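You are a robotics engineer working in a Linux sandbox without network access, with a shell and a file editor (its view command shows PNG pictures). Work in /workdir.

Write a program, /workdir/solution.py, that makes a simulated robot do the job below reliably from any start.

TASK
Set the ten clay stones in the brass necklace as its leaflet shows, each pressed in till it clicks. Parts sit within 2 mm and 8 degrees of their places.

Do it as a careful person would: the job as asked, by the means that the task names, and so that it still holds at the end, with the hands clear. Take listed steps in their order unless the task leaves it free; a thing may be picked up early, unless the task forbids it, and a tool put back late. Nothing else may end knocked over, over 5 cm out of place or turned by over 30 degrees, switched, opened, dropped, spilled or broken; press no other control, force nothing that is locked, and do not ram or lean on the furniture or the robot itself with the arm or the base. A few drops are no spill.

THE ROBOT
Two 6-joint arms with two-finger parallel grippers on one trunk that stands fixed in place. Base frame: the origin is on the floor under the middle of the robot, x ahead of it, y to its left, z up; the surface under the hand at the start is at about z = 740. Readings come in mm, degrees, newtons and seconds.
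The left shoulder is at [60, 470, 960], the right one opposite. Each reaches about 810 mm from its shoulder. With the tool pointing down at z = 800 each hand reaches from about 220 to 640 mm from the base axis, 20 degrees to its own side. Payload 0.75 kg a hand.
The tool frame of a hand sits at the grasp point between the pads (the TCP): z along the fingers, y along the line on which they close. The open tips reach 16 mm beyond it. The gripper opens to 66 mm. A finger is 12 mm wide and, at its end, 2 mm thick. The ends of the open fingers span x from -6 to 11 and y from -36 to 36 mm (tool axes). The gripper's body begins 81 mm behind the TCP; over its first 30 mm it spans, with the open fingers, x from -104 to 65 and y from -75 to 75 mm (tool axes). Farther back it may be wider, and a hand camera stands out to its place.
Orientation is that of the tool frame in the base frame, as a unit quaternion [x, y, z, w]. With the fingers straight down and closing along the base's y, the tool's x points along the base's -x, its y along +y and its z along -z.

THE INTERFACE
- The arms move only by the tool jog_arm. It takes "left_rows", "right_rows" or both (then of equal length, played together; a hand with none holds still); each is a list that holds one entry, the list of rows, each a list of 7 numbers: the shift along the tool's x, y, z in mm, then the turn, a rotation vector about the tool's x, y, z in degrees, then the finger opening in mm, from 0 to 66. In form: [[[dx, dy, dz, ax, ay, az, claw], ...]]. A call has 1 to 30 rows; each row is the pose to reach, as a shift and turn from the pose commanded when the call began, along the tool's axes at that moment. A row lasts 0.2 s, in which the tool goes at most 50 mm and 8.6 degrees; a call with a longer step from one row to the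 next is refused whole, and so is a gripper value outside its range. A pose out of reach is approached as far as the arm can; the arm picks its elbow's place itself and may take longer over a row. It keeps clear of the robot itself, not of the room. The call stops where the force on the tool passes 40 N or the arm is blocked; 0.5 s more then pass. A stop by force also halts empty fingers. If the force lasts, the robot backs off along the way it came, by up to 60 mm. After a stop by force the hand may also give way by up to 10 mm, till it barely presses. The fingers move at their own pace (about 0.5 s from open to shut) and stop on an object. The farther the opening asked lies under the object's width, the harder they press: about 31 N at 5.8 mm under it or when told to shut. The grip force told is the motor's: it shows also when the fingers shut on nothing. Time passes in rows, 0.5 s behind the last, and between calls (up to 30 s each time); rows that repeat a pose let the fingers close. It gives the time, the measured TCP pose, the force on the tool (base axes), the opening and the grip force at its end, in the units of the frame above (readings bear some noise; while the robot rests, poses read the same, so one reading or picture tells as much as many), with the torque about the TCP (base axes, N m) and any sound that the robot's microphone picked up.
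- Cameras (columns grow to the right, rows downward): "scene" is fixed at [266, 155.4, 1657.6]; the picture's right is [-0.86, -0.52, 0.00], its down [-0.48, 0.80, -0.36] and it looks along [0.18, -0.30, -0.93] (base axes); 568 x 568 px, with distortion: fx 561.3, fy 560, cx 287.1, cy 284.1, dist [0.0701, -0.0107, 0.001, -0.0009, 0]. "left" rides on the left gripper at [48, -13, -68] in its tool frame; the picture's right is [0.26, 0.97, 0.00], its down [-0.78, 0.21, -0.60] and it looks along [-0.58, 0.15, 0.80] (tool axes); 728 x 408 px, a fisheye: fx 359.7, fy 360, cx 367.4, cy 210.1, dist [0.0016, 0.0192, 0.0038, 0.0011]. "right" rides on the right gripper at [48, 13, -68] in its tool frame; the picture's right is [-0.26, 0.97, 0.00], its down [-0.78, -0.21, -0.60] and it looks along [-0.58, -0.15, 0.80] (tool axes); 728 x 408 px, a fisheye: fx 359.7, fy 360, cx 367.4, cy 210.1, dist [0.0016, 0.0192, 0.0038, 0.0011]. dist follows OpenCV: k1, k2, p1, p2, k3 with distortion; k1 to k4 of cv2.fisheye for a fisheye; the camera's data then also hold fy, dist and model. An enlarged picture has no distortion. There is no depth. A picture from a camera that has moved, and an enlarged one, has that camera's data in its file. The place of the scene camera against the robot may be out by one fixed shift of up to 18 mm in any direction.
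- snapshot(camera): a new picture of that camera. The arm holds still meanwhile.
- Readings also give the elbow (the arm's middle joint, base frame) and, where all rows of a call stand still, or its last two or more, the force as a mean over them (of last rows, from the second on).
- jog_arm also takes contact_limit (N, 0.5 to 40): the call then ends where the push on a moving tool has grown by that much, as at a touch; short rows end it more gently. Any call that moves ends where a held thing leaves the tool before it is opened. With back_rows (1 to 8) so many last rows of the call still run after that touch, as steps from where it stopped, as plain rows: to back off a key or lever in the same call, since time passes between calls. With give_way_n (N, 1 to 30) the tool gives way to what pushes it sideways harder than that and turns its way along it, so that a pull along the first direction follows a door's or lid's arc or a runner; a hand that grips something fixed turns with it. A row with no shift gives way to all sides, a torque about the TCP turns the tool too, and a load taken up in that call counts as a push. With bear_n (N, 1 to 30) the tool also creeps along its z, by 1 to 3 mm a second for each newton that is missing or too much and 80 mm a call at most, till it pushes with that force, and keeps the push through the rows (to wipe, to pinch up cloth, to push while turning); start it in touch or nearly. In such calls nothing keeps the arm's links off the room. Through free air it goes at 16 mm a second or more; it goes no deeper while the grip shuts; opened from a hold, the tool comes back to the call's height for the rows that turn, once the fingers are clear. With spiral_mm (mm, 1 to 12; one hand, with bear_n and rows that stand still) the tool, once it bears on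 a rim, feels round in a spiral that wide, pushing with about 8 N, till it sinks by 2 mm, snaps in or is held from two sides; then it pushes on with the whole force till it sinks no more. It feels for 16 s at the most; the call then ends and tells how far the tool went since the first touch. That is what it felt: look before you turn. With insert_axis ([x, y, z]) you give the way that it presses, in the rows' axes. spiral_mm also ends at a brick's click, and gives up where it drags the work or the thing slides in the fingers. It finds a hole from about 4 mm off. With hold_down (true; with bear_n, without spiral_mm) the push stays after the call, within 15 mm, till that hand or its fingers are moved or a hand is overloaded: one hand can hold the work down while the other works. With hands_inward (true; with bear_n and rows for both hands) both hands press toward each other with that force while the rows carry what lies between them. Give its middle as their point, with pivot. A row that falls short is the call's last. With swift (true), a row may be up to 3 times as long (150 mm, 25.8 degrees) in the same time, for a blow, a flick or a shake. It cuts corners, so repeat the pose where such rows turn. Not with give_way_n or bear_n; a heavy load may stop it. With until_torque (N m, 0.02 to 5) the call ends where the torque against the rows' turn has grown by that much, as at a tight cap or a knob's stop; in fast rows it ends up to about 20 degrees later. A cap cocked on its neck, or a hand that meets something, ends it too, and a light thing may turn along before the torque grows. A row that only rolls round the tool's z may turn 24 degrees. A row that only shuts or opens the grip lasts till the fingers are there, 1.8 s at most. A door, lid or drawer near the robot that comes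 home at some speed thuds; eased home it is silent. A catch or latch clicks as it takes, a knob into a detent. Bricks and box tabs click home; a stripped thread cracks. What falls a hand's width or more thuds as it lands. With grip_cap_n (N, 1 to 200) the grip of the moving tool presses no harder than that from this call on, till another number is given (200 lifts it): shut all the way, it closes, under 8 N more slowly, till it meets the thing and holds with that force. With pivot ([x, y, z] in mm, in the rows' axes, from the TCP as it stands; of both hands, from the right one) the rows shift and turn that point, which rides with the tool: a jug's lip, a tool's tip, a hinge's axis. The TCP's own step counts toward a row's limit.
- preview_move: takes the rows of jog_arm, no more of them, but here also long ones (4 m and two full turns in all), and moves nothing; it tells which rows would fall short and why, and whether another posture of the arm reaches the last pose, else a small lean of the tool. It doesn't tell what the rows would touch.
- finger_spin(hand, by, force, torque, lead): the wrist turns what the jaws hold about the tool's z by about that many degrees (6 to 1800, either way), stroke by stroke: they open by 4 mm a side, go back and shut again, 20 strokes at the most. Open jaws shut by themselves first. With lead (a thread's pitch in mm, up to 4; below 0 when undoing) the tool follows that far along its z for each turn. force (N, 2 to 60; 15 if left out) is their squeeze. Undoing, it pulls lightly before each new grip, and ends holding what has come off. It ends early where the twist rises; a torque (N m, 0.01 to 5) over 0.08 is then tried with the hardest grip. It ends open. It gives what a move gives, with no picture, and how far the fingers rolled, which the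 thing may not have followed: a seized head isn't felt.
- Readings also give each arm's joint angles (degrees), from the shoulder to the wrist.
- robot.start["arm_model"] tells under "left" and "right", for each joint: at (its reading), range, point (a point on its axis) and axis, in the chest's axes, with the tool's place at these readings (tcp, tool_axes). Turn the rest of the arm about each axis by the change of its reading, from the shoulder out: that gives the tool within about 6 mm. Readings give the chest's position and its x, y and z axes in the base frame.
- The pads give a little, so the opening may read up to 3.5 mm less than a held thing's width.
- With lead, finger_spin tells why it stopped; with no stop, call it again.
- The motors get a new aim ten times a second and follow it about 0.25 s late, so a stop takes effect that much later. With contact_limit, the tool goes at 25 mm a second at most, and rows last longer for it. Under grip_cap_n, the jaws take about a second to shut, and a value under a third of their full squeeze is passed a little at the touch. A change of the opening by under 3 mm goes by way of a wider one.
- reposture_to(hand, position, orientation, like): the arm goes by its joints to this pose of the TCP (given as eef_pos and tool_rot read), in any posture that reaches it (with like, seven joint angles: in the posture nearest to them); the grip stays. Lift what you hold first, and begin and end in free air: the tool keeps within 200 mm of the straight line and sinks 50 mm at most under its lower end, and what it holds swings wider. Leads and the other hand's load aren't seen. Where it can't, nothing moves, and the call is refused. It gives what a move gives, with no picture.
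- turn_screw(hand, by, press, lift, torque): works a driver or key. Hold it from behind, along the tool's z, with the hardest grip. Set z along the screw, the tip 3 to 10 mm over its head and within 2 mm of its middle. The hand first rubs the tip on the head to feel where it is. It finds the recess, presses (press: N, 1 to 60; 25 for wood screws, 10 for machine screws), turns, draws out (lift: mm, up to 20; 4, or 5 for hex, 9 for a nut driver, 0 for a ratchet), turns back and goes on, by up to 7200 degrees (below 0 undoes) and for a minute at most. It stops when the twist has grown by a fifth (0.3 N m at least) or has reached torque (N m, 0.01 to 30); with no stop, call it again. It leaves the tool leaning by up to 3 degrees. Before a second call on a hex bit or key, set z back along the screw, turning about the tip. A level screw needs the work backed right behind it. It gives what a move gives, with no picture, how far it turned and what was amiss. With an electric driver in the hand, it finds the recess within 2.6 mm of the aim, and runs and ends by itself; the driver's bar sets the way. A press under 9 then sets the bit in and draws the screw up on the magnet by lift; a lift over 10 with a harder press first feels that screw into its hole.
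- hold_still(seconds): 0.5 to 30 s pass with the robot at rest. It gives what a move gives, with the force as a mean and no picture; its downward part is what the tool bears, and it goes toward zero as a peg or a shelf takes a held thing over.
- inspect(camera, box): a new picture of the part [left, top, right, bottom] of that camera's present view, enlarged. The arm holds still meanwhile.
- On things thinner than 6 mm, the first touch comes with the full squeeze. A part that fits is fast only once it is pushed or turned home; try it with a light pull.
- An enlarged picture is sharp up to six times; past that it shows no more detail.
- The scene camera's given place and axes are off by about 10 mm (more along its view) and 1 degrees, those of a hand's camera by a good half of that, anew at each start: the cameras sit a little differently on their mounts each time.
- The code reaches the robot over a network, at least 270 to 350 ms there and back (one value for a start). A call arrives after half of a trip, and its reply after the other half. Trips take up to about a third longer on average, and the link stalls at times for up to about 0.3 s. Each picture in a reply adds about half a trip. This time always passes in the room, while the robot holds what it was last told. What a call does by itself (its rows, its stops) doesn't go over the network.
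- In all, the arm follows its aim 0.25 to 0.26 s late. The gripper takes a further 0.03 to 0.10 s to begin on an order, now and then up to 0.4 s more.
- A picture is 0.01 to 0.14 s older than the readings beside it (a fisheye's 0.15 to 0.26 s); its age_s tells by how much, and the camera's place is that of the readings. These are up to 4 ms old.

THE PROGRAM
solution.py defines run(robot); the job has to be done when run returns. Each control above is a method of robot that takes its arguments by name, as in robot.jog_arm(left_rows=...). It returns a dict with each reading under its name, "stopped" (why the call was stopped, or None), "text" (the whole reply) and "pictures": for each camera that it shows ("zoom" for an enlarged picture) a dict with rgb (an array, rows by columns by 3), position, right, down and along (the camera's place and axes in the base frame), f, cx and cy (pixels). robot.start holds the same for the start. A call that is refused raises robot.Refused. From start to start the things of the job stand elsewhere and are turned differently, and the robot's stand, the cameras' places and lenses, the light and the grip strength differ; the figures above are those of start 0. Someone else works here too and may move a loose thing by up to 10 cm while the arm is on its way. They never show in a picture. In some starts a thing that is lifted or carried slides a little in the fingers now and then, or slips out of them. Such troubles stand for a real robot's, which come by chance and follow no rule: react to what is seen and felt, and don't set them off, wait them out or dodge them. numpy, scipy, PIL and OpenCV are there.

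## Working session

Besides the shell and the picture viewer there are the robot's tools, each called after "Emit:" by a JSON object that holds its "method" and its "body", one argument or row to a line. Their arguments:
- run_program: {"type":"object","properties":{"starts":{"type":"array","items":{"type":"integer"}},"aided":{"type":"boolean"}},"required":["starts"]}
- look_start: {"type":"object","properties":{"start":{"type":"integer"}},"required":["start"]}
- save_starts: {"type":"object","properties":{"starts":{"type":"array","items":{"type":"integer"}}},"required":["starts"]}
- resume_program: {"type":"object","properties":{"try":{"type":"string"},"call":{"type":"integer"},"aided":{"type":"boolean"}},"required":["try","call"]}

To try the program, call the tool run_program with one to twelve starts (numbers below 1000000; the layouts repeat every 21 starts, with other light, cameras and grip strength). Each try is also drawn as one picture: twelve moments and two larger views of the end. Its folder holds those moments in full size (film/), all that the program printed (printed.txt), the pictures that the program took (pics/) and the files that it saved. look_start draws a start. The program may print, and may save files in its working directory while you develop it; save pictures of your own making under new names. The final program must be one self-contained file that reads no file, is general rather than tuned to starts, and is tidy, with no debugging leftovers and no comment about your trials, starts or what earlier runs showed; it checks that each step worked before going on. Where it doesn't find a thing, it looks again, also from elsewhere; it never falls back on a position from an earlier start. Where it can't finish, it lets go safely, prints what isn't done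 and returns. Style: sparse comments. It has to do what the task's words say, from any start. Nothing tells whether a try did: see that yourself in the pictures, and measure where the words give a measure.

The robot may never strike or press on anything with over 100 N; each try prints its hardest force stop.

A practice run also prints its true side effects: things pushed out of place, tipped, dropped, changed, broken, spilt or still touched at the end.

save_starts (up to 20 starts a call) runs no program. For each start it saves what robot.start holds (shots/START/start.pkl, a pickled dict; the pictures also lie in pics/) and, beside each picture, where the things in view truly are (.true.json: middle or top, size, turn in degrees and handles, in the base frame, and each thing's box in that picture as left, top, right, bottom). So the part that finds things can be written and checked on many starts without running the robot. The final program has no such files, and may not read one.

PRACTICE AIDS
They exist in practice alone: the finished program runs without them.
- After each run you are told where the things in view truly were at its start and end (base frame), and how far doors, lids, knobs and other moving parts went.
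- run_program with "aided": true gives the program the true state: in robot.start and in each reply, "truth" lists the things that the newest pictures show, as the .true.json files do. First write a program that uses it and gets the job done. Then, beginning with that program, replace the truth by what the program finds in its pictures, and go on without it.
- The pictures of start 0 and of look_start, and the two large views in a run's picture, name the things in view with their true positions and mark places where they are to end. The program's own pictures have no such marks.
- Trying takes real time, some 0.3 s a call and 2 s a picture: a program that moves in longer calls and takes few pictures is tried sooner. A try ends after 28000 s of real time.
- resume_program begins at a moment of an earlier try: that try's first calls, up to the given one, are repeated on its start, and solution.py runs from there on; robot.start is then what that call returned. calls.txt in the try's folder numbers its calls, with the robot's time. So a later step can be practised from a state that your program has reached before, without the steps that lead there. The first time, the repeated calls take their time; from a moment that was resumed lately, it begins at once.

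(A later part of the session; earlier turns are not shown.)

Emit:
{"method": "run_program", "body": {
  "starts": [20,126,127,128,130,133,137,139,140,141,143,41]
}}

```text
start 20: the program ran to its end; ended at 470 s after 293 calls; force stops 0; side effects: none; picture: runs/022_start20/film.png
truly, at the start (base frame, mm): large daisy stone middle [567.0, -291.0, 745.0], turned -49.0 degrees; small daisy stone middle [336.0, -203.0, 745.0], turned 107.0 degrees; small daisy stone middle [424.0, -235.0, 745.0], turned 127.0 degrees; square pink stone middle [398.0, 103.0, 745.0], turned 58.0 degrees; square pink stone middle [511.0, -189.0, 745.0], turned -51.0 degrees; oval teal stone middle [341.0, -114.0, 745.0], turned 63.0 degrees; oval teal stone middle [339.0, -283.0, 745.0], turned 166.0 degrees; round yellow stone middle [333.0, 21.0, 745.0], turned -119.0 degrees; round yellow stone middle [480.0, -243.0, 745.0], turned 63.0 degrees; purple teardrop stone middle [406.0, 195.0, 745.0], turned -160.0 degrees; brass necklace middle [494.0, -40.0, 753.0], turned -90.0 degrees; setting pad middle [495.0, -40.0, 745.0], turned -90.0 degrees; brass piston middle [435.0, 305.0, 748.0], turned -90.0 degrees; die disc middle [525.0, 300.0, 757.0], turned -90.0 degrees; die rest middle [525.0, 300.0, 747.0], turned -90.0 degrees; extruder nozzle middle [465.0, 360.0, 749.0], turned -90.0 degrees
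truly, at the end (base frame, mm): large daisy stone middle [450.0, -39.0, 757.0], turned 2.0 degrees; small daisy stone middle [464.0, -74.0, 757.0], turned -160.0 degrees; small daisy stone middle [462.0, -3.0, 757.0], turned -163.0 degrees; square pink stone middle [483.0, 23.0, 757.0], turned -88.0 degrees; square pink stone middle [487.0, -99.0, 757.0], turned -90.0 degrees; oval teal stone middle [512.0, 35.0, 757.0], turned 91.0 degrees; oval teal stone middle [516.0, -109.0, 757.0], turned -89.0 degrees; round yellow stone middle [539.0, 37.0, 757.0], turned -36.0 degrees; round yellow stone middle [543.0, -109.0, 757.0], turned 130.0 degrees; purple teardrop stone middle [410.0, -41.0, 757.0], turned -89.0 degrees; extruder nozzle middle [465.0, 360.0, 749.0], turned -90.0 degrees; brass piston middle [435.0, 305.0, 748.0], turned -90.0 degrees; extruder stand middle [525.0, 485.0, 765.0], turned -90.0 degrees; die disc middle [525.0, 300.0, 757.0], turned -90.0 degrees; die rest middle [525.0, 300.0, 747.0], turned -90.0 degrees; extruder barrel middle [595.0, 355.0, 783.0], turned -90.0 degrees
Trying again: the small daisy stone is not where it was.
All ten stones are set.

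start 126: the program ran to its end; ended at 484 s after 297 calls; force stops 0; side effects: none; picture: runs/022_start126/film.png
truly, at the start (base frame, mm): large daisy stone middle [587.0, -229.0, 745.0], turned 96.0 degrees; small daisy stone middle [587.0, 185.0, 745.0], turned -99.0 degrees; small daisy stone middle [424.0, -257.0, 745.0], turned -103.0 degrees; square pink stone middle [475.0, 174.0, 745.0], turned -114.0 degrees; square pink stone middle [454.0, 124.0, 745.0], turned -145.0 degrees; oval teal stone middle [564.0, 118.0, 745.0], turned -68.0 degrees; oval teal stone middle [626.0, -277.0, 745.0], turned 24.0 degrees; round yellow stone middle [647.0, 111.0, 745.0], turned 113.0 degrees; round yellow stone middle [382.0, -246.0, 745.0], turned -62.0 degrees; purple teardrop stone middle [525.0, -246.0, 745.0], turned -21.0 degrees; brass necklace middle [544.0, -40.0, 753.0], turned -90.0 degrees; setting pad middle [545.0, -40.0, 745.0], turned -90.0 degrees; brass piston middle [485.0, 305.0, 748.0], turned -90.0 degrees; die disc middle [575.0, 300.0, 757.0], turned -90.0 degrees; die rest middle [575.0, 300.0, 747.0], turned -90.0 degrees; extruder nozzle middle [515.0, 360.0, 749.0], turned -90.0 degrees
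truly, at the end (base frame, mm): large daisy stone middle [500.0, -41.0, 757.0], turned 136.0 degrees; small daisy stone middle [512.0, -5.0, 757.0], turned -90.0 degrees; small daisy stone middle [513.0, -76.0, 757.0], turned 127.0 degrees; square pink stone middle [535.0, -101.0, 757.0], turned 180.0 degrees; square pink stone middle [533.0, 21.0, 757.0], turned 0.0 degrees; oval teal stone middle [562.0, 32.0, 757.0], turned -95.0 degrees; oval teal stone middle [564.0, -112.0, 757.0], turned 90.0 degrees; round yellow stone middle [589.0, 34.0, 757.0], turned 113.0 degrees; round yellow stone middle [591.0, -112.0, 757.0], turned 19.0 degrees; purple teardrop stone middle [459.0, -41.0, 757.0], turned -89.0 degrees; brass piston middle [485.0, 305.0, 748.0], turned -90.0 degrees; extruder nozzle middle [515.0, 360.0, 749.0], turned -90.0 degrees; extruder stand middle [575.0, 485.0, 765.0], turned -90.0 degrees; die disc middle [575.0, 300.0, 757.0], turned -90.0 degrees; die rest middle [575.0, 300.0, 747.0], turned -90.0 degrees; extruder barrel middle [645.0, 355.0, 783.0], turned -90.0 degrees
All ten stones are set.

start 127: the program ran to its end; ended at 463 s after 295 calls; force stops 0; side effects: none; picture: runs/022_start127/film.png
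truly, at the start (base frame, mm): large daisy stone middle [362.0, -195.0, 745.0], turned 20.0 degrees; small daisy stone middle [535.0, 226.0, 745.0], turned -152.0 degrees; small daisy stone middle [309.0, -326.0, 745.0], turned 62.0 degrees; square pink stone middle [243.0, 15.0, 745.0], turned -124.0 degrees; square pink stone middle [308.0, -212.0, 745.0], turned -99.0 degrees; oval teal stone middle [498.0, 117.0, 745.0], turned -30.0 degrees; oval teal stone middle [512.0, -187.0, 745.0], turned 52.0 degrees; round yellow stone middle [385.0, 225.0, 745.0], turned -81.0 degrees; round yellow stone middle [484.0, -240.0, 745.0], turned -11.0 degrees; purple teardrop stone middle [321.0, -258.0, 745.0], turned -179.0 degrees; brass necklace middle [394.0, -40.0, 753.0], turned -90.0 degrees; setting pad middle [395.0, -40.0, 745.0], turned -90.0 degrees; necklace leaflet middle [702.0, -56.0, 873.0], turned -103.0 degrees; die disc middle [425.0, 300.0, 757.0], turned -90.0 degrees; brass piston middle [335.0, 305.0, 748.0], turned -90.0 degrees; die rest middle [425.0, 300.0, 747.0], turned -90.0 degrees
truly, at the end (base frame, mm): large daisy stone middle [351.0, -40.0, 757.0], turned 44.0 degrees; small daisy stone middle [365.0, -5.0, 757.0], turned -91.0 degrees; small daisy stone middle [363.0, -76.0, 757.0], turned 125.0 degrees; square pink stone middle [387.0, 20.0, 757.0], turned 179.0 degrees; square pink stone middle [384.0, -102.0, 757.0], turned -92.0 degrees; oval teal stone middle [416.0, 30.0, 757.0], turned 84.0 degrees; oval teal stone middle [413.0, -114.0, 757.0], turned -91.0 degrees; round yellow stone middle [443.0, 30.0, 757.0], turned 161.0 degrees; round yellow stone middle [439.0, -116.0, 757.0], turned -37.0 degrees; purple teardrop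 stone middle [310.0, -39.0, 757.0], turned -92.0 degrees; extruder nozzle middle [365.0, 360.0, 749.0], turned -90.0 degrees; brass piston middle [335.0, 305.0, 748.0], turned -90.0 degrees; extruder stand middle [425.0, 485.0, 765.0], turned -90.0 degrees; die disc middle [425.0, 300.0, 757.0], turned -90.0 degrees; die rest middle [425.0, 300.0, 747.0], turned -90.0 degrees; extruder barrel middle [495.0, 355.0, 783.0], turned -90.0 degrees
All ten stones are set.

start 128: the program ran to its end; ended at 453 s after 290 calls; force stops 0; side effects: none; picture: runs/022_start128/film.png
truly, at the start (base frame, mm): large daisy stone middle [292.0, -241.0, 745.0], turned 2.0 degrees; small daisy stone middle [547.0, 143.0, 745.0], turned -67.0 degrees; small daisy stone middle [287.0, 18.0, 745.0], turned 41.0 degrees; square pink stone middle [625.0, -73.0, 745.0], turned -65.0 degrees; square pink stone middle [468.0, -267.0, 745.0], turned -178.0 degrees; oval teal stone middle [281.0, -28.0, 745.0], turned 166.0 degrees; oval teal stone middle [613.0, -194.0, 745.0], turned -43.0 degrees; round yellow stone middle [500.0, 235.0, 745.0], turned -138.0 degrees; round yellow stone middle [388.0, -264.0, 745.0], turned -32.0 degrees; purple teardrop stone middle [427.0, 212.0, 745.0], turned -3.0 degrees; brass necklace middle [444.0, -40.0, 753.0], turned -90.0 degrees; setting pad middle [445.0, -40.0, 745.0], turned -90.0 degrees; brass piston middle [385.0, 305.0, 748.0], turned -90.0 degrees; die disc middle [475.0, 300.0, 757.0], turned -90.0 degrees; die rest middle [475.0, 300.0, 747.0], turned -90.0 degrees; necklace leaflet middle [757.0, 17.0, 873.0], turned -89.0 degrees
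truly, at the end (base frame, mm): large daisy stone middle [401.0, -38.0, 757.0], turned 91.0 degrees; small daisy stone middle [414.0, -2.0, 757.0], turned -86.0 degrees; small daisy stone middle [415.0, -74.0, 757.0], turned 53.0 degrees; square pink stone middle [435.0, 23.0, 757.0], turned -89.0 degrees; square pink stone middle [436.0, -99.0, 757.0], turned -90.0 degrees; oval teal stone middle [464.0, 34.0, 757.0], turned -89.0 degrees; oval teal stone middle [466.0, -110.0, 757.0], turned -89.0 degrees; round yellow stone middle [491.0, 36.0, 757.0], turned 168.0 degrees; round yellow stone middle [493.0, -110.0, 757.0], turned -75.0 degrees; purple teardrop stone middle [361.0, -38.0, 757.0], turned -89.0 degrees; extruder nozzle middle [415.0, 360.0, 749.0], turned -90.0 degrees; brass piston middle [385.0, 305.0, 748.0], turned -90.0 degrees; extruder stand middle [475.0, 485.0, 765.0], turned -90.0 degrees; die disc middle [475.0, 300.0, 757.0], turned -90.0 degrees; die rest middle [475.0, 300.0, 747.0], turned -90.0 degrees; extruder barrel middle [545.0, 355.0, 783.0], turned -90.0 degrees
Trying again: the large daisy stone is not where it was.
All ten stones are set.

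start 130: the program ran to its end; ended at 484 s after 298 calls; force stops 0; side effects: none; picture: runs/022_start130/film.png
truly, at the start (base frame, mm): large daisy stone middle [483.0, -299.0, 745.0], turned -4.0 degrees; small daisy stone middle [536.0, 183.0, 745.0], turned 90.0 degrees; small daisy stone middle [457.0, -213.0, 745.0], turned -56.0 degrees; square pink stone middle [377.0, 122.0, 745.0], turned 161.0 degrees; square pink stone middle [373.0, -249.0, 745.0], turned 128.0 degrees; oval teal stone middle [428.0, 123.0, 745.0], turned 104.0 degrees; oval teal stone middle [341.0, -194.0, 745.0], turned 179.0 degrees; round yellow stone middle [488.0, 227.0, 745.0], turned -136.0 degrees; round yellow stone middle [535.0, -202.0, 745.0], turned -65.0 degrees; purple teardrop stone middle [614.0, 170.0, 745.0], turned -54.0 degrees; brass necklace middle [494.0, -40.0, 753.0], turned -90.0 degrees; setting pad middle [495.0, -40.0, 745.0], turned -90.0 degrees; brass piston middle [435.0, 305.0, 748.0], turned -90.0 degrees; die disc middle [525.0, 300.0, 757.0], turned -90.0 degrees; die rest middle [525.0, 300.0, 747.0], turned -90.0 degrees; extruder nozzle middle [465.0, 360.0, 749.0], turned -90.0 degrees
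truly, at the end (base frame, mm): large daisy stone middle [450.0, -40.0, 757.0], turned 1.0 degrees; small daisy stone middle [463.0, -4.0, 757.0], turned -17.0 degrees; small daisy stone middle [464.0, -75.0, 757.0], turned -17.0 degrees; square pink stone middle [484.0, 22.0, 757.0], turned -91.0 degrees; square pink stone middle [485.0, -100.0, 757.0], turned 90.0 degrees; oval teal stone middle [514.0, 33.0, 757.0], turned -89.0 degrees; oval teal stone middle [514.0, -111.0, 757.0], turned -90.0 degrees; round yellow stone middle [540.0, 34.0, 757.0], turned 163.0 degrees; round yellow stone middle [541.0, -112.0, 757.0], turned -73.0 degrees; purple teardrop stone middle [410.0, -40.0, 757.0], turned -89.0 degrees; extruder nozzle middle [465.0, 360.0, 749.0], turned -90.0 degrees; brass piston middle [435.0, 305.0, 748.0], turned -90.0 degrees; extruder stand middle [525.0, 485.0, 765.0], turned -90.0 degrees; die disc middle [525.0, 300.0, 757.0], turned -90.0 degrees; die rest middle [525.0, 300.0, 747.0], turned -90.0 degrees; extruder barrel middle [595.0, 355.0, 783.0], turned -90.0 degrees
All ten stones are set.

start 133: the program ran to its end; ended at 591 s after 370 calls; force stops 0; side effects: none; picture: runs/022_start133/film.png
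truly, at the start (base frame, mm): large daisy stone middle [369.0, -204.0, 745.0], turned 102.0 degrees; small daisy stone middle [379.0, 220.0, 745.0], turned 35.0 degrees; small daisy stone middle [398.0, -318.0, 745.0], turned -120.0 degrees; square pink stone middle [368.0, 131.0, 745.0], turned 60.0 degrees; square pink stone middle [447.0, 164.0, 745.0], turned 95.0 degrees; oval teal stone middle [459.0, 223.0, 745.0], turned -167.0 degrees; oval teal stone middle [510.0, 142.0, 745.0], turned -22.0 degrees; round yellow stone middle [654.0, -92.0, 745.0], turned -51.0 degrees; round yellow stone middle [345.0, -148.0, 745.0], turned 180.0 degrees; purple teardrop stone middle [615.0, 162.0, 745.0], turned 81.0 degrees; brass necklace middle [494.0, -40.0, 753.0], turned -90.0 degrees; setting pad middle [495.0, -40.0, 745.0], turned -90.0 degrees; brass piston middle [435.0, 305.0, 748.0], turned -90.0 degrees
truly, at the end (base frame, mm): large daisy stone middle [449.0, -39.0, 757.0], turned -179.0 degrees; small daisy stone middle [462.0, -3.0, 757.0], turned -161.0 degrees; small daisy stone middle [463.0, -74.0, 757.0], turned -161.0 degrees; square pink stone middle [484.0, -99.0, 757.0], turned 89.0 degrees; square pink stone middle [483.0, 22.0, 757.0], turned -178.0 degrees; oval teal stone middle [512.0, 34.0, 757.0], turned 91.0 degrees; oval teal stone middle [514.0, -110.0, 757.0], turned -90.0 degrees; round yellow stone middle [539.0, 35.0, 757.0], turned -56.0 degrees; round yellow stone middle [541.0, -111.0, 757.0], turned -122.0 degrees; purple teardrop stone middle [409.0, -39.0, 757.0], turned -89.0 degrees; extruder nozzle middle [465.0, 360.0, 749.0], turned -90.0 degrees; extruder stand middle [525.0, 485.0, 765.0], turned -90.0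 degrees; die disc middle [525.0, 300.0, 757.0], turned -90.0 degrees; die rest middle [525.0, 300.0, 747.0], turned -90.0 degrees; extruder barrel middle [595.0, 355.0, 783.0], turned -90.0 degrees
Trying again: the small daisy stone lies askew on its setting.
All ten stones are set.

start 137: the program ran to its end; ended at 584 s after 374 calls; force stops 0; side effects: none; picture: runs/022_start137/film.png
truly, at the start (base frame, mm): large daisy stone middle [522.0, -243.0, 745.0], turned 162.0 degrees; small daisy stone middle [561.0, 75.0, 745.0], turned 88.0 degrees; small daisy stone middle [371.0, -303.0, 745.0], turned -72.0 degrees; square pink stone middle [406.0, 62.0, 745.0], turned 97.0 degrees; square pink stone middle [340.0, -259.0, 745.0], turned -178.0 degrees; oval teal stone middle [496.0, 148.0, 745.0], turned 155.0 degrees; oval teal stone middle [388.0, -253.0, 745.0], turned 153.0 degrees; round yellow stone middle [400.0, 217.0, 745.0], turned -158.0 degrees; round yellow stone middle [278.0, -60.0, 745.0], turned 107.0 degrees; purple teardrop stone middle [544.0, 126.0, 745.0], turned 179.0 degrees; brass necklace middle [444.0, -90.0, 753.0], turned -90.0 degrees; setting pad middle [445.0, -90.0, 745.0], turned -90.0 degrees; brass piston middle [385.0, 255.0, 748.0], turned -90.0 degrees; die disc middle [475.0, 250.0, 757.0], turned -90.0 degrees; die rest middle [475.0, 250.0, 747.0], turned -90.0 degrees; extruder nozzle middle [415.0, 310.0, 749.0], turned -90.0 degrees
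truly, at the end (base frame, mm): large daisy stone middle [399.0, -91.0, 757.0], turned -178.0 degrees; small daisy stone middle [412.0, -55.0, 757.0], turned -17.0 degrees; small daisy stone middle [413.0, -126.0, 757.0], turned -17.0 degrees; square pink stone middle [432.0, -29.0, 757.0], turned 2.0 degrees; square pink stone middle [435.0, -151.0, 757.0], turned -178.0 degrees; oval teal stone middle [461.0, -18.0, 757.0], turned 95.0 degrees; oval teal stone middle [465.0, -161.0, 757.0], turned 92.0 degrees; round yellow stone middle [488.0, -16.0, 757.0], turned 131.0 degrees; round yellow stone middle [492.0, -162.0, 757.0], turned 72.0 degrees; purple teardrop stone middle [359.0, -92.0, 757.0], turned -89.0 degrees; extruder nozzle middle [415.0, 310.0, 749.0], turned -90.0 degrees; extruder stand middle [475.0, 435.0, 765.0], turned -90.0 degrees; brass piston middle [385.0, 255.0, 748.0], turned -90.0 degrees; die disc middle [475.0, 250.0, 757.0], turned -90.0 degrees; die rest middle [475.0, 250.0, 747.0], turned -90.0 degrees; extruder barrel middle [545.0, 305.0, 783.0], turned -90.0 degrees
Trying again: the small daisy stone is not where it was.
All ten stones are set.

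start 139: the program ran to its end; ended at 576 s after 347 calls; force stops 0; side effects: none; picture: runs/022_start139/film.png
truly, at the start (base frame, mm): large daisy stone middle [325.0, -168.0, 745.0], turned -138.0 degrees; small daisy stone middle [599.0, 116.0, 745.0], turned -7.0 degrees; small daisy stone middle [322.0, -101.0, 745.0], turned 98.0 degrees; square pink stone middle [448.0, -216.0, 745.0], turned 105.0 degrees; oval teal stone middle [539.0, 150.0, 745.0], turned -132.0 degrees; oval teal stone middle [357.0, -265.0, 745.0], turned -152.0 degrees; round yellow stone middle [499.0, 220.0, 745.0], turned 125.0 degrees; round yellow stone middle [324.0, -47.0, 745.0], turned 61.0 degrees; purple teardrop stone middle [630.0, 231.0, 745.0], turned -172.0 degrees; brass necklace middle [494.0, -40.0, 753.0], turned -90.0 degrees; setting pad middle [495.0, -40.0, 745.0], turned -90.0 degrees; brass piston middle [435.0, 305.0, 748.0], turned -90.0 degrees; die disc middle [525.0, 300.0, 757.0], turned -90.0 degrees; die rest middle [525.0, 300.0, 747.0], turned -90.0 degrees; extruder nozzle middle [465.0, 360.0, 749.0], turned -90.0 degrees; necklace leaflet middle [773.0, -52.0, 873.0], turned -93.0 degrees
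truly, at the end (base frame, mm): large daisy stone middle [453.0, -36.0, 757.0], turned 136.0 degrees; small daisy stone middle [466.0, 0.0, 757.0], turned -21.0 degrees; small daisy stone middle [466.0, -72.0, 757.0], turned 127.0 degrees; square pink stone middle [488.0, 25.0, 757.0], turned 90.0 degrees; square pink stone middle [488.0, -97.0, 757.0], turned 90.0 degrees; oval teal stone middle [517.0, 36.0, 757.0], turned -90.0 degrees; oval teal stone middle [517.0, -108.0, 757.0], turned -91.0 degrees; round yellow stone middle [544.0, 37.0, 757.0], turned 62.0 degrees; round yellow stone middle [544.0, -109.0, 757.0], turned -12.0 degrees; purple teardrop stone middle [413.0, -36.0, 757.0], turned -90.0 degrees; extruder nozzle middle [465.0, 360.0, 749.0], turned -90.0 degrees; brass piston middle [435.0, 305.0, 748.0], turned -90.0 degrees; extruder stand middle [525.0, 485.0, 765.0], turned -90.0 degrees; die disc middle [525.0, 300.0, 757.0], turned -90.0 degrees; die rest middle [525.0, 300.0, 747.0], turned -90.0 degrees; extruder barrel middle [595.0, 355.0, 783.0], turned -90.0 degrees
All ten stones are set.

start 140: the program ran to its end; ended at 661 s after 389 calls; force stops 0; side effects: none; picture: runs/022_start140/film.png
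truly, at the start (base frame, mm): large daisy stone middle [545.0, 127.0, 745.0], turned -27.0 degrees; small daisy stone middle [434.0, 105.0, 745.0], turned -92.0 degrees; small daisy stone middle [614.0, -251.0, 745.0], turned 12.0 degrees; square pink stone middle [514.0, 259.0, 745.0], turned 78.0 degrees; square pink stone middle [636.0, 125.0, 745.0], turned -2.0 degrees; oval teal stone middle [481.0, 161.0, 745.0], turned 143.0 degrees; oval teal stone middle [539.0, -291.0, 745.0], turned -17.0 degrees; round yellow stone middle [638.0, 205.0, 745.0], turned 40.0 degrees; round yellow stone middle [410.0, -238.0, 745.0], turned -48.0 degrees; purple teardrop stone middle [538.0, 213.0, 745.0], turned -116.0 degrees; brass necklace middle [544.0, -40.0, 753.0], turned -90.0 degrees; setting pad middle [545.0, -40.0, 745.0], turned -90.0 degrees; brass piston middle [485.0, 305.0, 748.0], turned -90.0 degrees; die disc middle [575.0, 300.0, 757.0], turned -90.0 degrees; die rest middle [575.0, 300.0, 747.0], turned -90.0 degrees; extruder nozzle middle [515.0, 360.0, 749.0], turned -90.0 degrees
truly, at the end (base frame, mm): large daisy stone middle [514.0, -39.0, 757.0], turned -88.0 degrees; small daisy stone middle [526.0, -3.0, 757.0], turned 124.0 degrees; small daisy stone middle [527.0, -75.0, 757.0], turned 53.0 degrees; square pink stone middle [550.0, -99.0, 757.0], turned -89.0 degrees; square pink stone middle [547.0, 22.0, 757.0], turned 3.0 degrees; oval teal stone middle [576.0, 34.0, 757.0], turned -90.0 degrees; oval teal stone middle [579.0, -110.0, 757.0], turned -93.0 degrees; round yellow stone middle [603.0, 36.0, 757.0], turned -12.0 degrees; round yellow stone middle [606.0, -110.0, 757.0], turned -127.0 degrees; purple teardrop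 stone middle [473.0, -40.0, 757.0], turned -84.0 degrees; brass piston middle [485.0, 305.0, 748.0], turned -90.0 degrees; extruder nozzle middle [515.0, 360.0, 749.0], turned -90.0 degrees; extruder stand middle [575.0, 485.0, 765.0], turned -90.0 degrees; die disc middle [575.0, 300.0, 757.0], turned -90.0 degrees; die rest middle [575.0, 300.0, 747.0], turned -90.0 degrees; extruder barrel middle [645.0, 355.0, 783.0], turned -90.0 degrees
Trying again: the large daisy stone is not at its setting.
Trying again: the right arm was stopped (stopped in row 5 (right hand): the held thing left the tool; the commanded pose is now the measured one).
Trying again: the purple teardrop stone did not click.
All ten stones are set.

start 141: the program ran to its end; ended at 16 s after 8 calls; force stops 0; side effects: none; picture: runs/022_start141/film.png
truly, at the start (base frame, mm): large daisy stone middle [507.0, -306.0, 745.0], turned -62.0 degrees; small daisy stone middle [368.0, 159.0, 745.0], turned 93.0 degrees; small daisy stone middle [256.0, -250.0, 745.0], turned -8.0 degrees; square pink stone middle [208.0, -75.0, 745.0], turned 170.0 degrees; square pink stone middle [364.0, -252.0, 745.0], turned -44.0 degrees; oval teal stone middle [482.0, 238.0, 745.0], turned 103.0 degrees; oval teal stone middle [321.0, -213.0, 745.0], turned -79.0 degrees; round yellow stone middle [389.0, 104.0, 745.0], turned -7.0 degrees; round yellow stone middle [465.0, -196.0, 745.0], turned 19.0 degrees; purple teardrop stone middle [470.0, 136.0, 745.0], turned 161.0 degrees; brass necklace middle [394.0, -40.0, 753.0], turned -90.0 degrees; setting pad middle [395.0, -40.0, 745.0], turned -90.0 degrees; necklace leaflet middle [664.0, -4.0, 873.0], turned -100.0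 degrees; die disc middle [425.0, 300.0, 757.0], turned -90.0 degrees; brass piston middle [335.0, 305.0, 748.0], turned -90.0 degrees; die rest middle [425.0, 300.0, 747.0], turned -90.0 degrees
truly, at the end (base frame, mm): large daisy stone middle [507.0, -306.0, 745.0], turned -62.0 degrees; small daisy stone middle [368.0, 159.0, 745.0], turned 93.0 degrees; small daisy stone middle [256.0, -250.0, 745.0], turned -8.0 degrees; square pink stone middle [208.0, -75.0, 745.0], turned 170.0 degrees; square pink stone middle [364.0, -252.0, 745.0], turned -44.0 degrees; oval teal stone middle [482.0, 238.0, 745.0], turned 103.0 degrees; oval teal stone middle [321.0, -213.0, 745.0], turned -79.0 degrees; round yellow stone middle [389.0, 104.0, 745.0], turned -7.0 degrees; round yellow stone middle [465.0, -196.0, 745.0], turned 19.0 degrees; purple teardrop stone middle [470.0, 136.0, 745.0], turned 161.0 degrees; brass necklace middle [394.0, -40.0, 753.0], turned -90.0 degrees; setting pad middle [395.0, -40.0, 745.0], turned -90.0 degrees; necklace leaflet middle [664.0, -4.0, 873.0], turned -100.0 degrees; die disc middle [425.0, 300.0, 757.0], turned -90.0 degrees; brass piston middle [335.0, 305.0, 748.0], turned -90.0 degrees; die rest middle [425.0, 300.0, 747.0], turned -90.0 degrees
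Stopped: the left arm was stopped (stopped in row 19 (left hand): the arm was blocked; the commanded pose is now the measured one).
While leaving: the left arm fell short.
While leaving: the left arm fell short.
While leaving: the left arm fell short.
Not set: large daisy, small daisy, small daisy, pink square, pink square, teal oval, teal oval, yellow round, yellow round, purple teardrop.

start 143: the program ran to its end; ended at 486 s after 300 calls; force stops 0; side effects: none; picture: runs/022_start143/film.png
truly, at the start (base frame, mm): large daisy stone middle [477.0, -188.0, 745.0], turned -156.0 degrees; small daisy stone middle [376.0, 105.0, 745.0], turned 65.0 degrees; small daisy stone middle [558.0, -198.0, 745.0], turned -65.0 degrees; square pink stone middle [377.0, 197.0, 745.0], turned 89.0 degrees; square pink stone middle [297.0, -35.0, 745.0], turned -92.0 degrees; oval teal stone middle [314.0, 149.0, 745.0], turned 116.0 degrees; oval teal stone middle [285.0, -139.0, 745.0], turned -150.0 degrees; round yellow stone middle [430.0, 112.0, 745.0], turned 29.0 degrees; round yellow stone middle [283.0, -243.0, 745.0], turned -80.0 degrees; purple teardrop stone middle [518.0, 165.0, 745.0], turned -30.0 degrees; brass necklace middle [444.0, -40.0, 753.0], turned -90.0 degrees; setting pad middle [445.0, -40.0, 745.0], turned -90.0 degrees; brass piston middle [385.0, 305.0, 748.0], turned -90.0 degrees; die disc middle [475.0, 300.0, 757.0], turned -90.0 degrees; die rest middle [475.0, 300.0, 747.0], turned -90.0 degrees
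truly, at the end (base frame, mm): large daisy stone middle [400.0, -40.0, 757.0], turned -135.0 degrees; small daisy stone middle [414.0, -5.0, 757.0], turned -18.0 degrees; small daisy stone middle [413.0, -76.0, 757.0], turned -89.0 degrees; square pink stone middle [435.0, 21.0, 757.0], turned -90.0 degrees; square pink stone middle [435.0, -101.0, 757.0], turned -91.0 degrees; oval teal stone middle [464.0, 31.0, 757.0], turned -90.0 degrees; oval teal stone middle [464.0, -112.0, 757.0], turned 91.0 degrees; round yellow stone middle [491.0, 33.0, 757.0], turned 101.0 degrees; round yellow stone middle [491.0, -114.0, 757.0], turned -160.0 degrees; purple teardrop stone middle [360.0, -40.0, 757.0], turned -90.0 degrees; extruder nozzle middle [415.0, 360.0, 749.0], turned -90.0 degrees; brass piston middle [385.0, 305.0, 748.0], turned -90.0 degrees; extruder stand middle [475.0, 485.0, 765.0], turned -90.0 degrees; die disc middle [475.0, 300.0, 757.0], turned -90.0 degrees; die rest middle [475.0, 300.0, 747.0], turned -90.0 degrees; extruder barrel middle [545.0, 355.0, 783.0], turned -90.0 degrees
Trying again: the small daisy stone is not where it was.
All ten stones are set.

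start 41: the program ran to its end; ended at 480 s after 306 calls; force stops 0; side effects: none; picture: runs/022_start41/film.png
truly, at the start (base frame, mm): large daisy stone middle [567.0, -291.0, 745.0], turned -49.0 degrees; small daisy stone middle [336.0, -203.0, 745.0], turned 107.0 degrees; small daisy stone middle [424.0, -235.0, 745.0], turned 127.0 degrees; square pink stone middle [398.0, 103.0, 745.0], turned 58.0 degrees; square pink stone middle [511.0, -189.0, 745.0], turned -51.0 degrees; oval teal stone middle [341.0, -114.0, 745.0], turned 63.0 degrees; oval teal stone middle [339.0, -283.0, 745.0], turned 166.0 degrees; round yellow stone middle [333.0, 21.0, 745.0], turned -119.0 degrees; round yellow stone middle [480.0, -243.0, 745.0], turned 63.0 degrees; purple teardrop stone middle [406.0, 195.0, 745.0], turned -160.0 degrees; brass necklace middle [494.0, -40.0, 753.0], turned -90.0 degrees; setting pad middle [495.0, -40.0, 745.0], turned -90.0 degrees; brass piston middle [435.0, 305.0, 748.0], turned -90.0 degrees; die disc middle [525.0, 300.0, 757.0], turned -90.0 degrees; die rest middle [525.0, 300.0, 747.0], turned -90.0 degrees; extruder nozzle middle [465.0, 360.0, 749.0], turned -90.0 degrees
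truly, at the end (base frame, mm): large daisy stone middle [450.0, -42.0, 757.0], turned -3.0 degrees; small daisy stone middle [465.0, -7.0, 757.0], turned -164.0 degrees; small daisy stone middle [461.0, -78.0, 757.0], turned -165.0 degrees; square pink stone middle [487.0, 17.0, 757.0], turned -92.0 degrees; square pink stone middle [482.0, -104.0, 757.0], turned -93.0 degrees; oval teal stone middle [517.0, 27.0, 757.0], turned 86.0 degrees; oval teal stone middle [510.0, -117.0, 757.0], turned -93.0 degrees; round yellow stone middle [544.0, 27.0, 757.0], turned -148.0 degrees; round yellow stone middle [537.0, -119.0, 757.0], turned 8.0 degrees; purple teardrop stone middle [409.0, -40.0, 757.0], turned -92.0 degrees; extruder nozzle middle [465.0, 360.0, 749.0], turned -90.0 degrees; brass piston middle [435.0, 305.0, 748.0], turned -90.0 degrees; extruder stand middle [525.0, 485.0, 765.0], turned -90.0 degrees; die disc middle [525.0, 300.0, 757.0], turned -90.0 degrees; die rest middle [525.0, 300.0, 747.0], turned -90.0 degrees; extruder barrel middle [595.0, 355.0, 783.0], turned -90.0 degrees
All ten stones are set.
```

```bash
cd /workdir; md5sum solution.py; ls runs/022_start141 runs/022_start141/pics runs/022_start141/film; cut -c1-400 runs/022_start141/calls.txt; cat runs/022_start141/printed.txt
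```

```text
bfddd21aa031e7a40e13eb4cbd1f0225  solution.py
runs/022_start141:
calls.txt
film
film.png
pics
printed.txt
solution.py

runs/022_start141/film:
00_0s.png
01_0s.png
02_7s.png
03_7s.png
04_7s.png
05_7s.png
06_13s.png
07_13s.png
08_13s.png
09_13s.png
10_16s.png
11_16s.png

runs/022_start141/pics:
000_left.json
000_left.png
000_right.json
000_right.png
000_scene.json
000_scene.png
1 2.3 s jog_arm
2 7.5 s jog_arm
3 9.0 s jog_arm
4 10.0 s jog_arm
5 11.6 s jog_arm
6 12.7 s jog_arm
7 14.3 s jog_arm
8 15.3 s jog_arm
Stopped: the left arm was stopped (stopped in row 19 (left hand): the arm was blocked; the commanded pose is now the measured one).
While leaving: the left arm fell short.
While leaving: the left arm fell short.
While leaving: the left arm fell short.
Not set: large daisy, small daisy, small daisy, pink square, pink square, teal oval, teal oval, yellow round, yellow round, purple teardrop.
```

View /workdir/runs/022_start141/film.png

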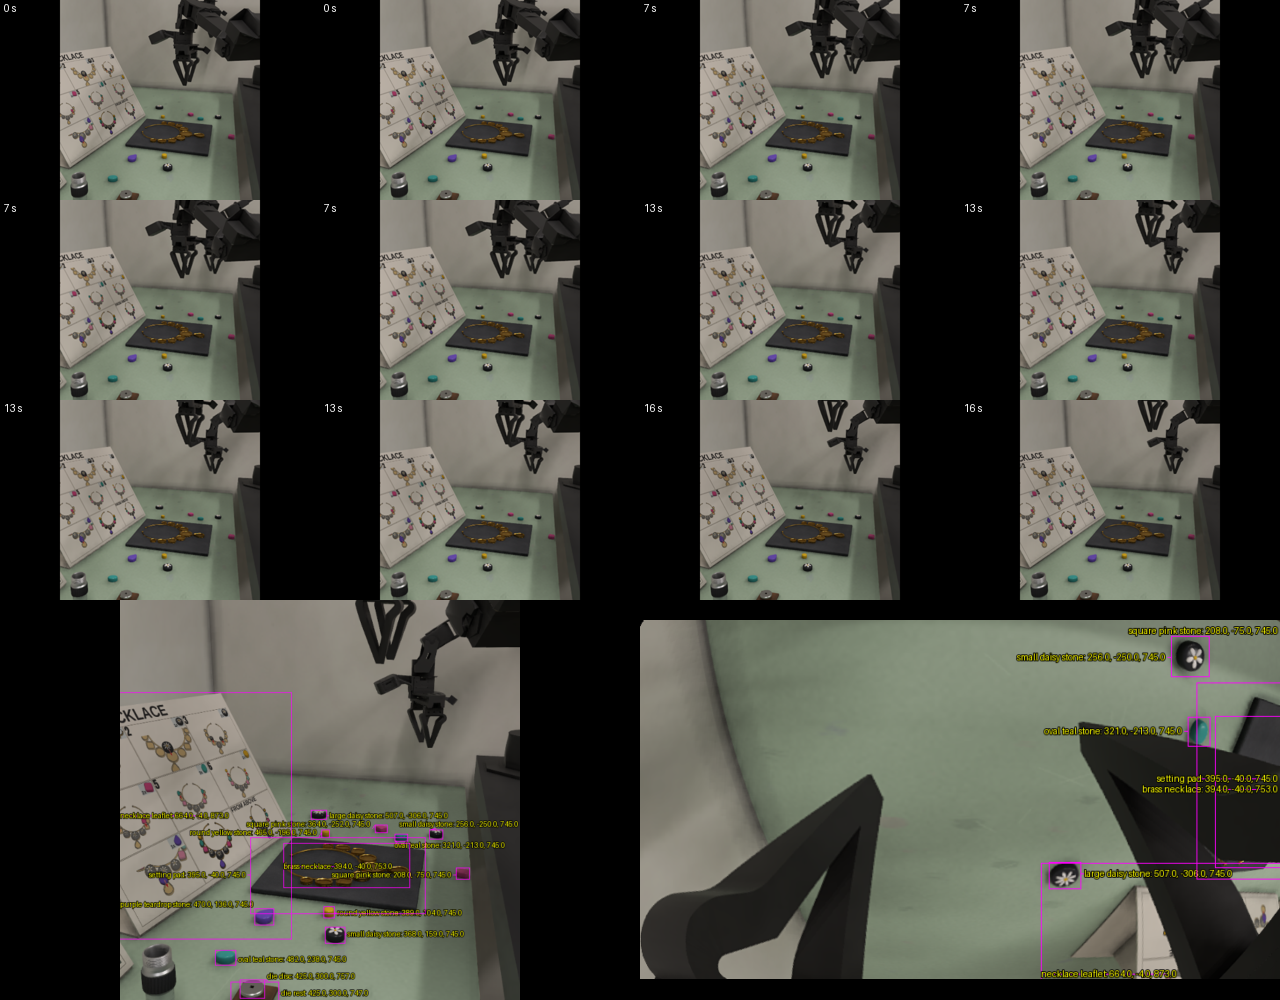

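```bash
cd /workdir; ls runs | tail -15; cat runs/022_start141/calls.txt; cat runs/022_start141/printed.txt; ls runs/022_start141 runs/022_start141/*/
```

```text
021_start80
021_start81
021_start82
022_start126
022_start127
022_start128
022_start130
022_start133
022_start137
022_start139
022_start140
022_start141
022_start143
022_start20
022_start41
1 2.3 s jog_arm
2 7.5 s jog_arm
3 9.0 s jog_arm
4 10.0 s jog_arm
5 11.6 s jog_arm
6 12.7 s jog_arm
7 14.3 s jog_arm
8 15.3 s jog_arm
Stopped: the left arm was stopped (stopped in row 19 (left hand): the arm was blocked; the commanded pose is now the measured one).
While leaving: the left arm fell short.
While leaving: the left arm fell short.
While leaving: the left arm fell short.
Not set: large daisy, small daisy, small daisy, pink square, pink square, teal oval, teal oval, yellow round, yellow round, purple teardrop.
runs/022_start141:
calls.txt
film
film.png
pics
printed.txt
solution.py

runs/022_start141/film/:
00_0s.png
01_0s.png
02_7s.png
03_7s.png
04_7s.png
05_7s.png
06_13s.png
07_13s.png
08_13s.png
09_13s.png
10_16s.png
11_16s.png

runs/022_start141/pics/:
000_left.json
000_left.png
000_right.json
000_right.png
000_scene.json
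000_scene.png
```

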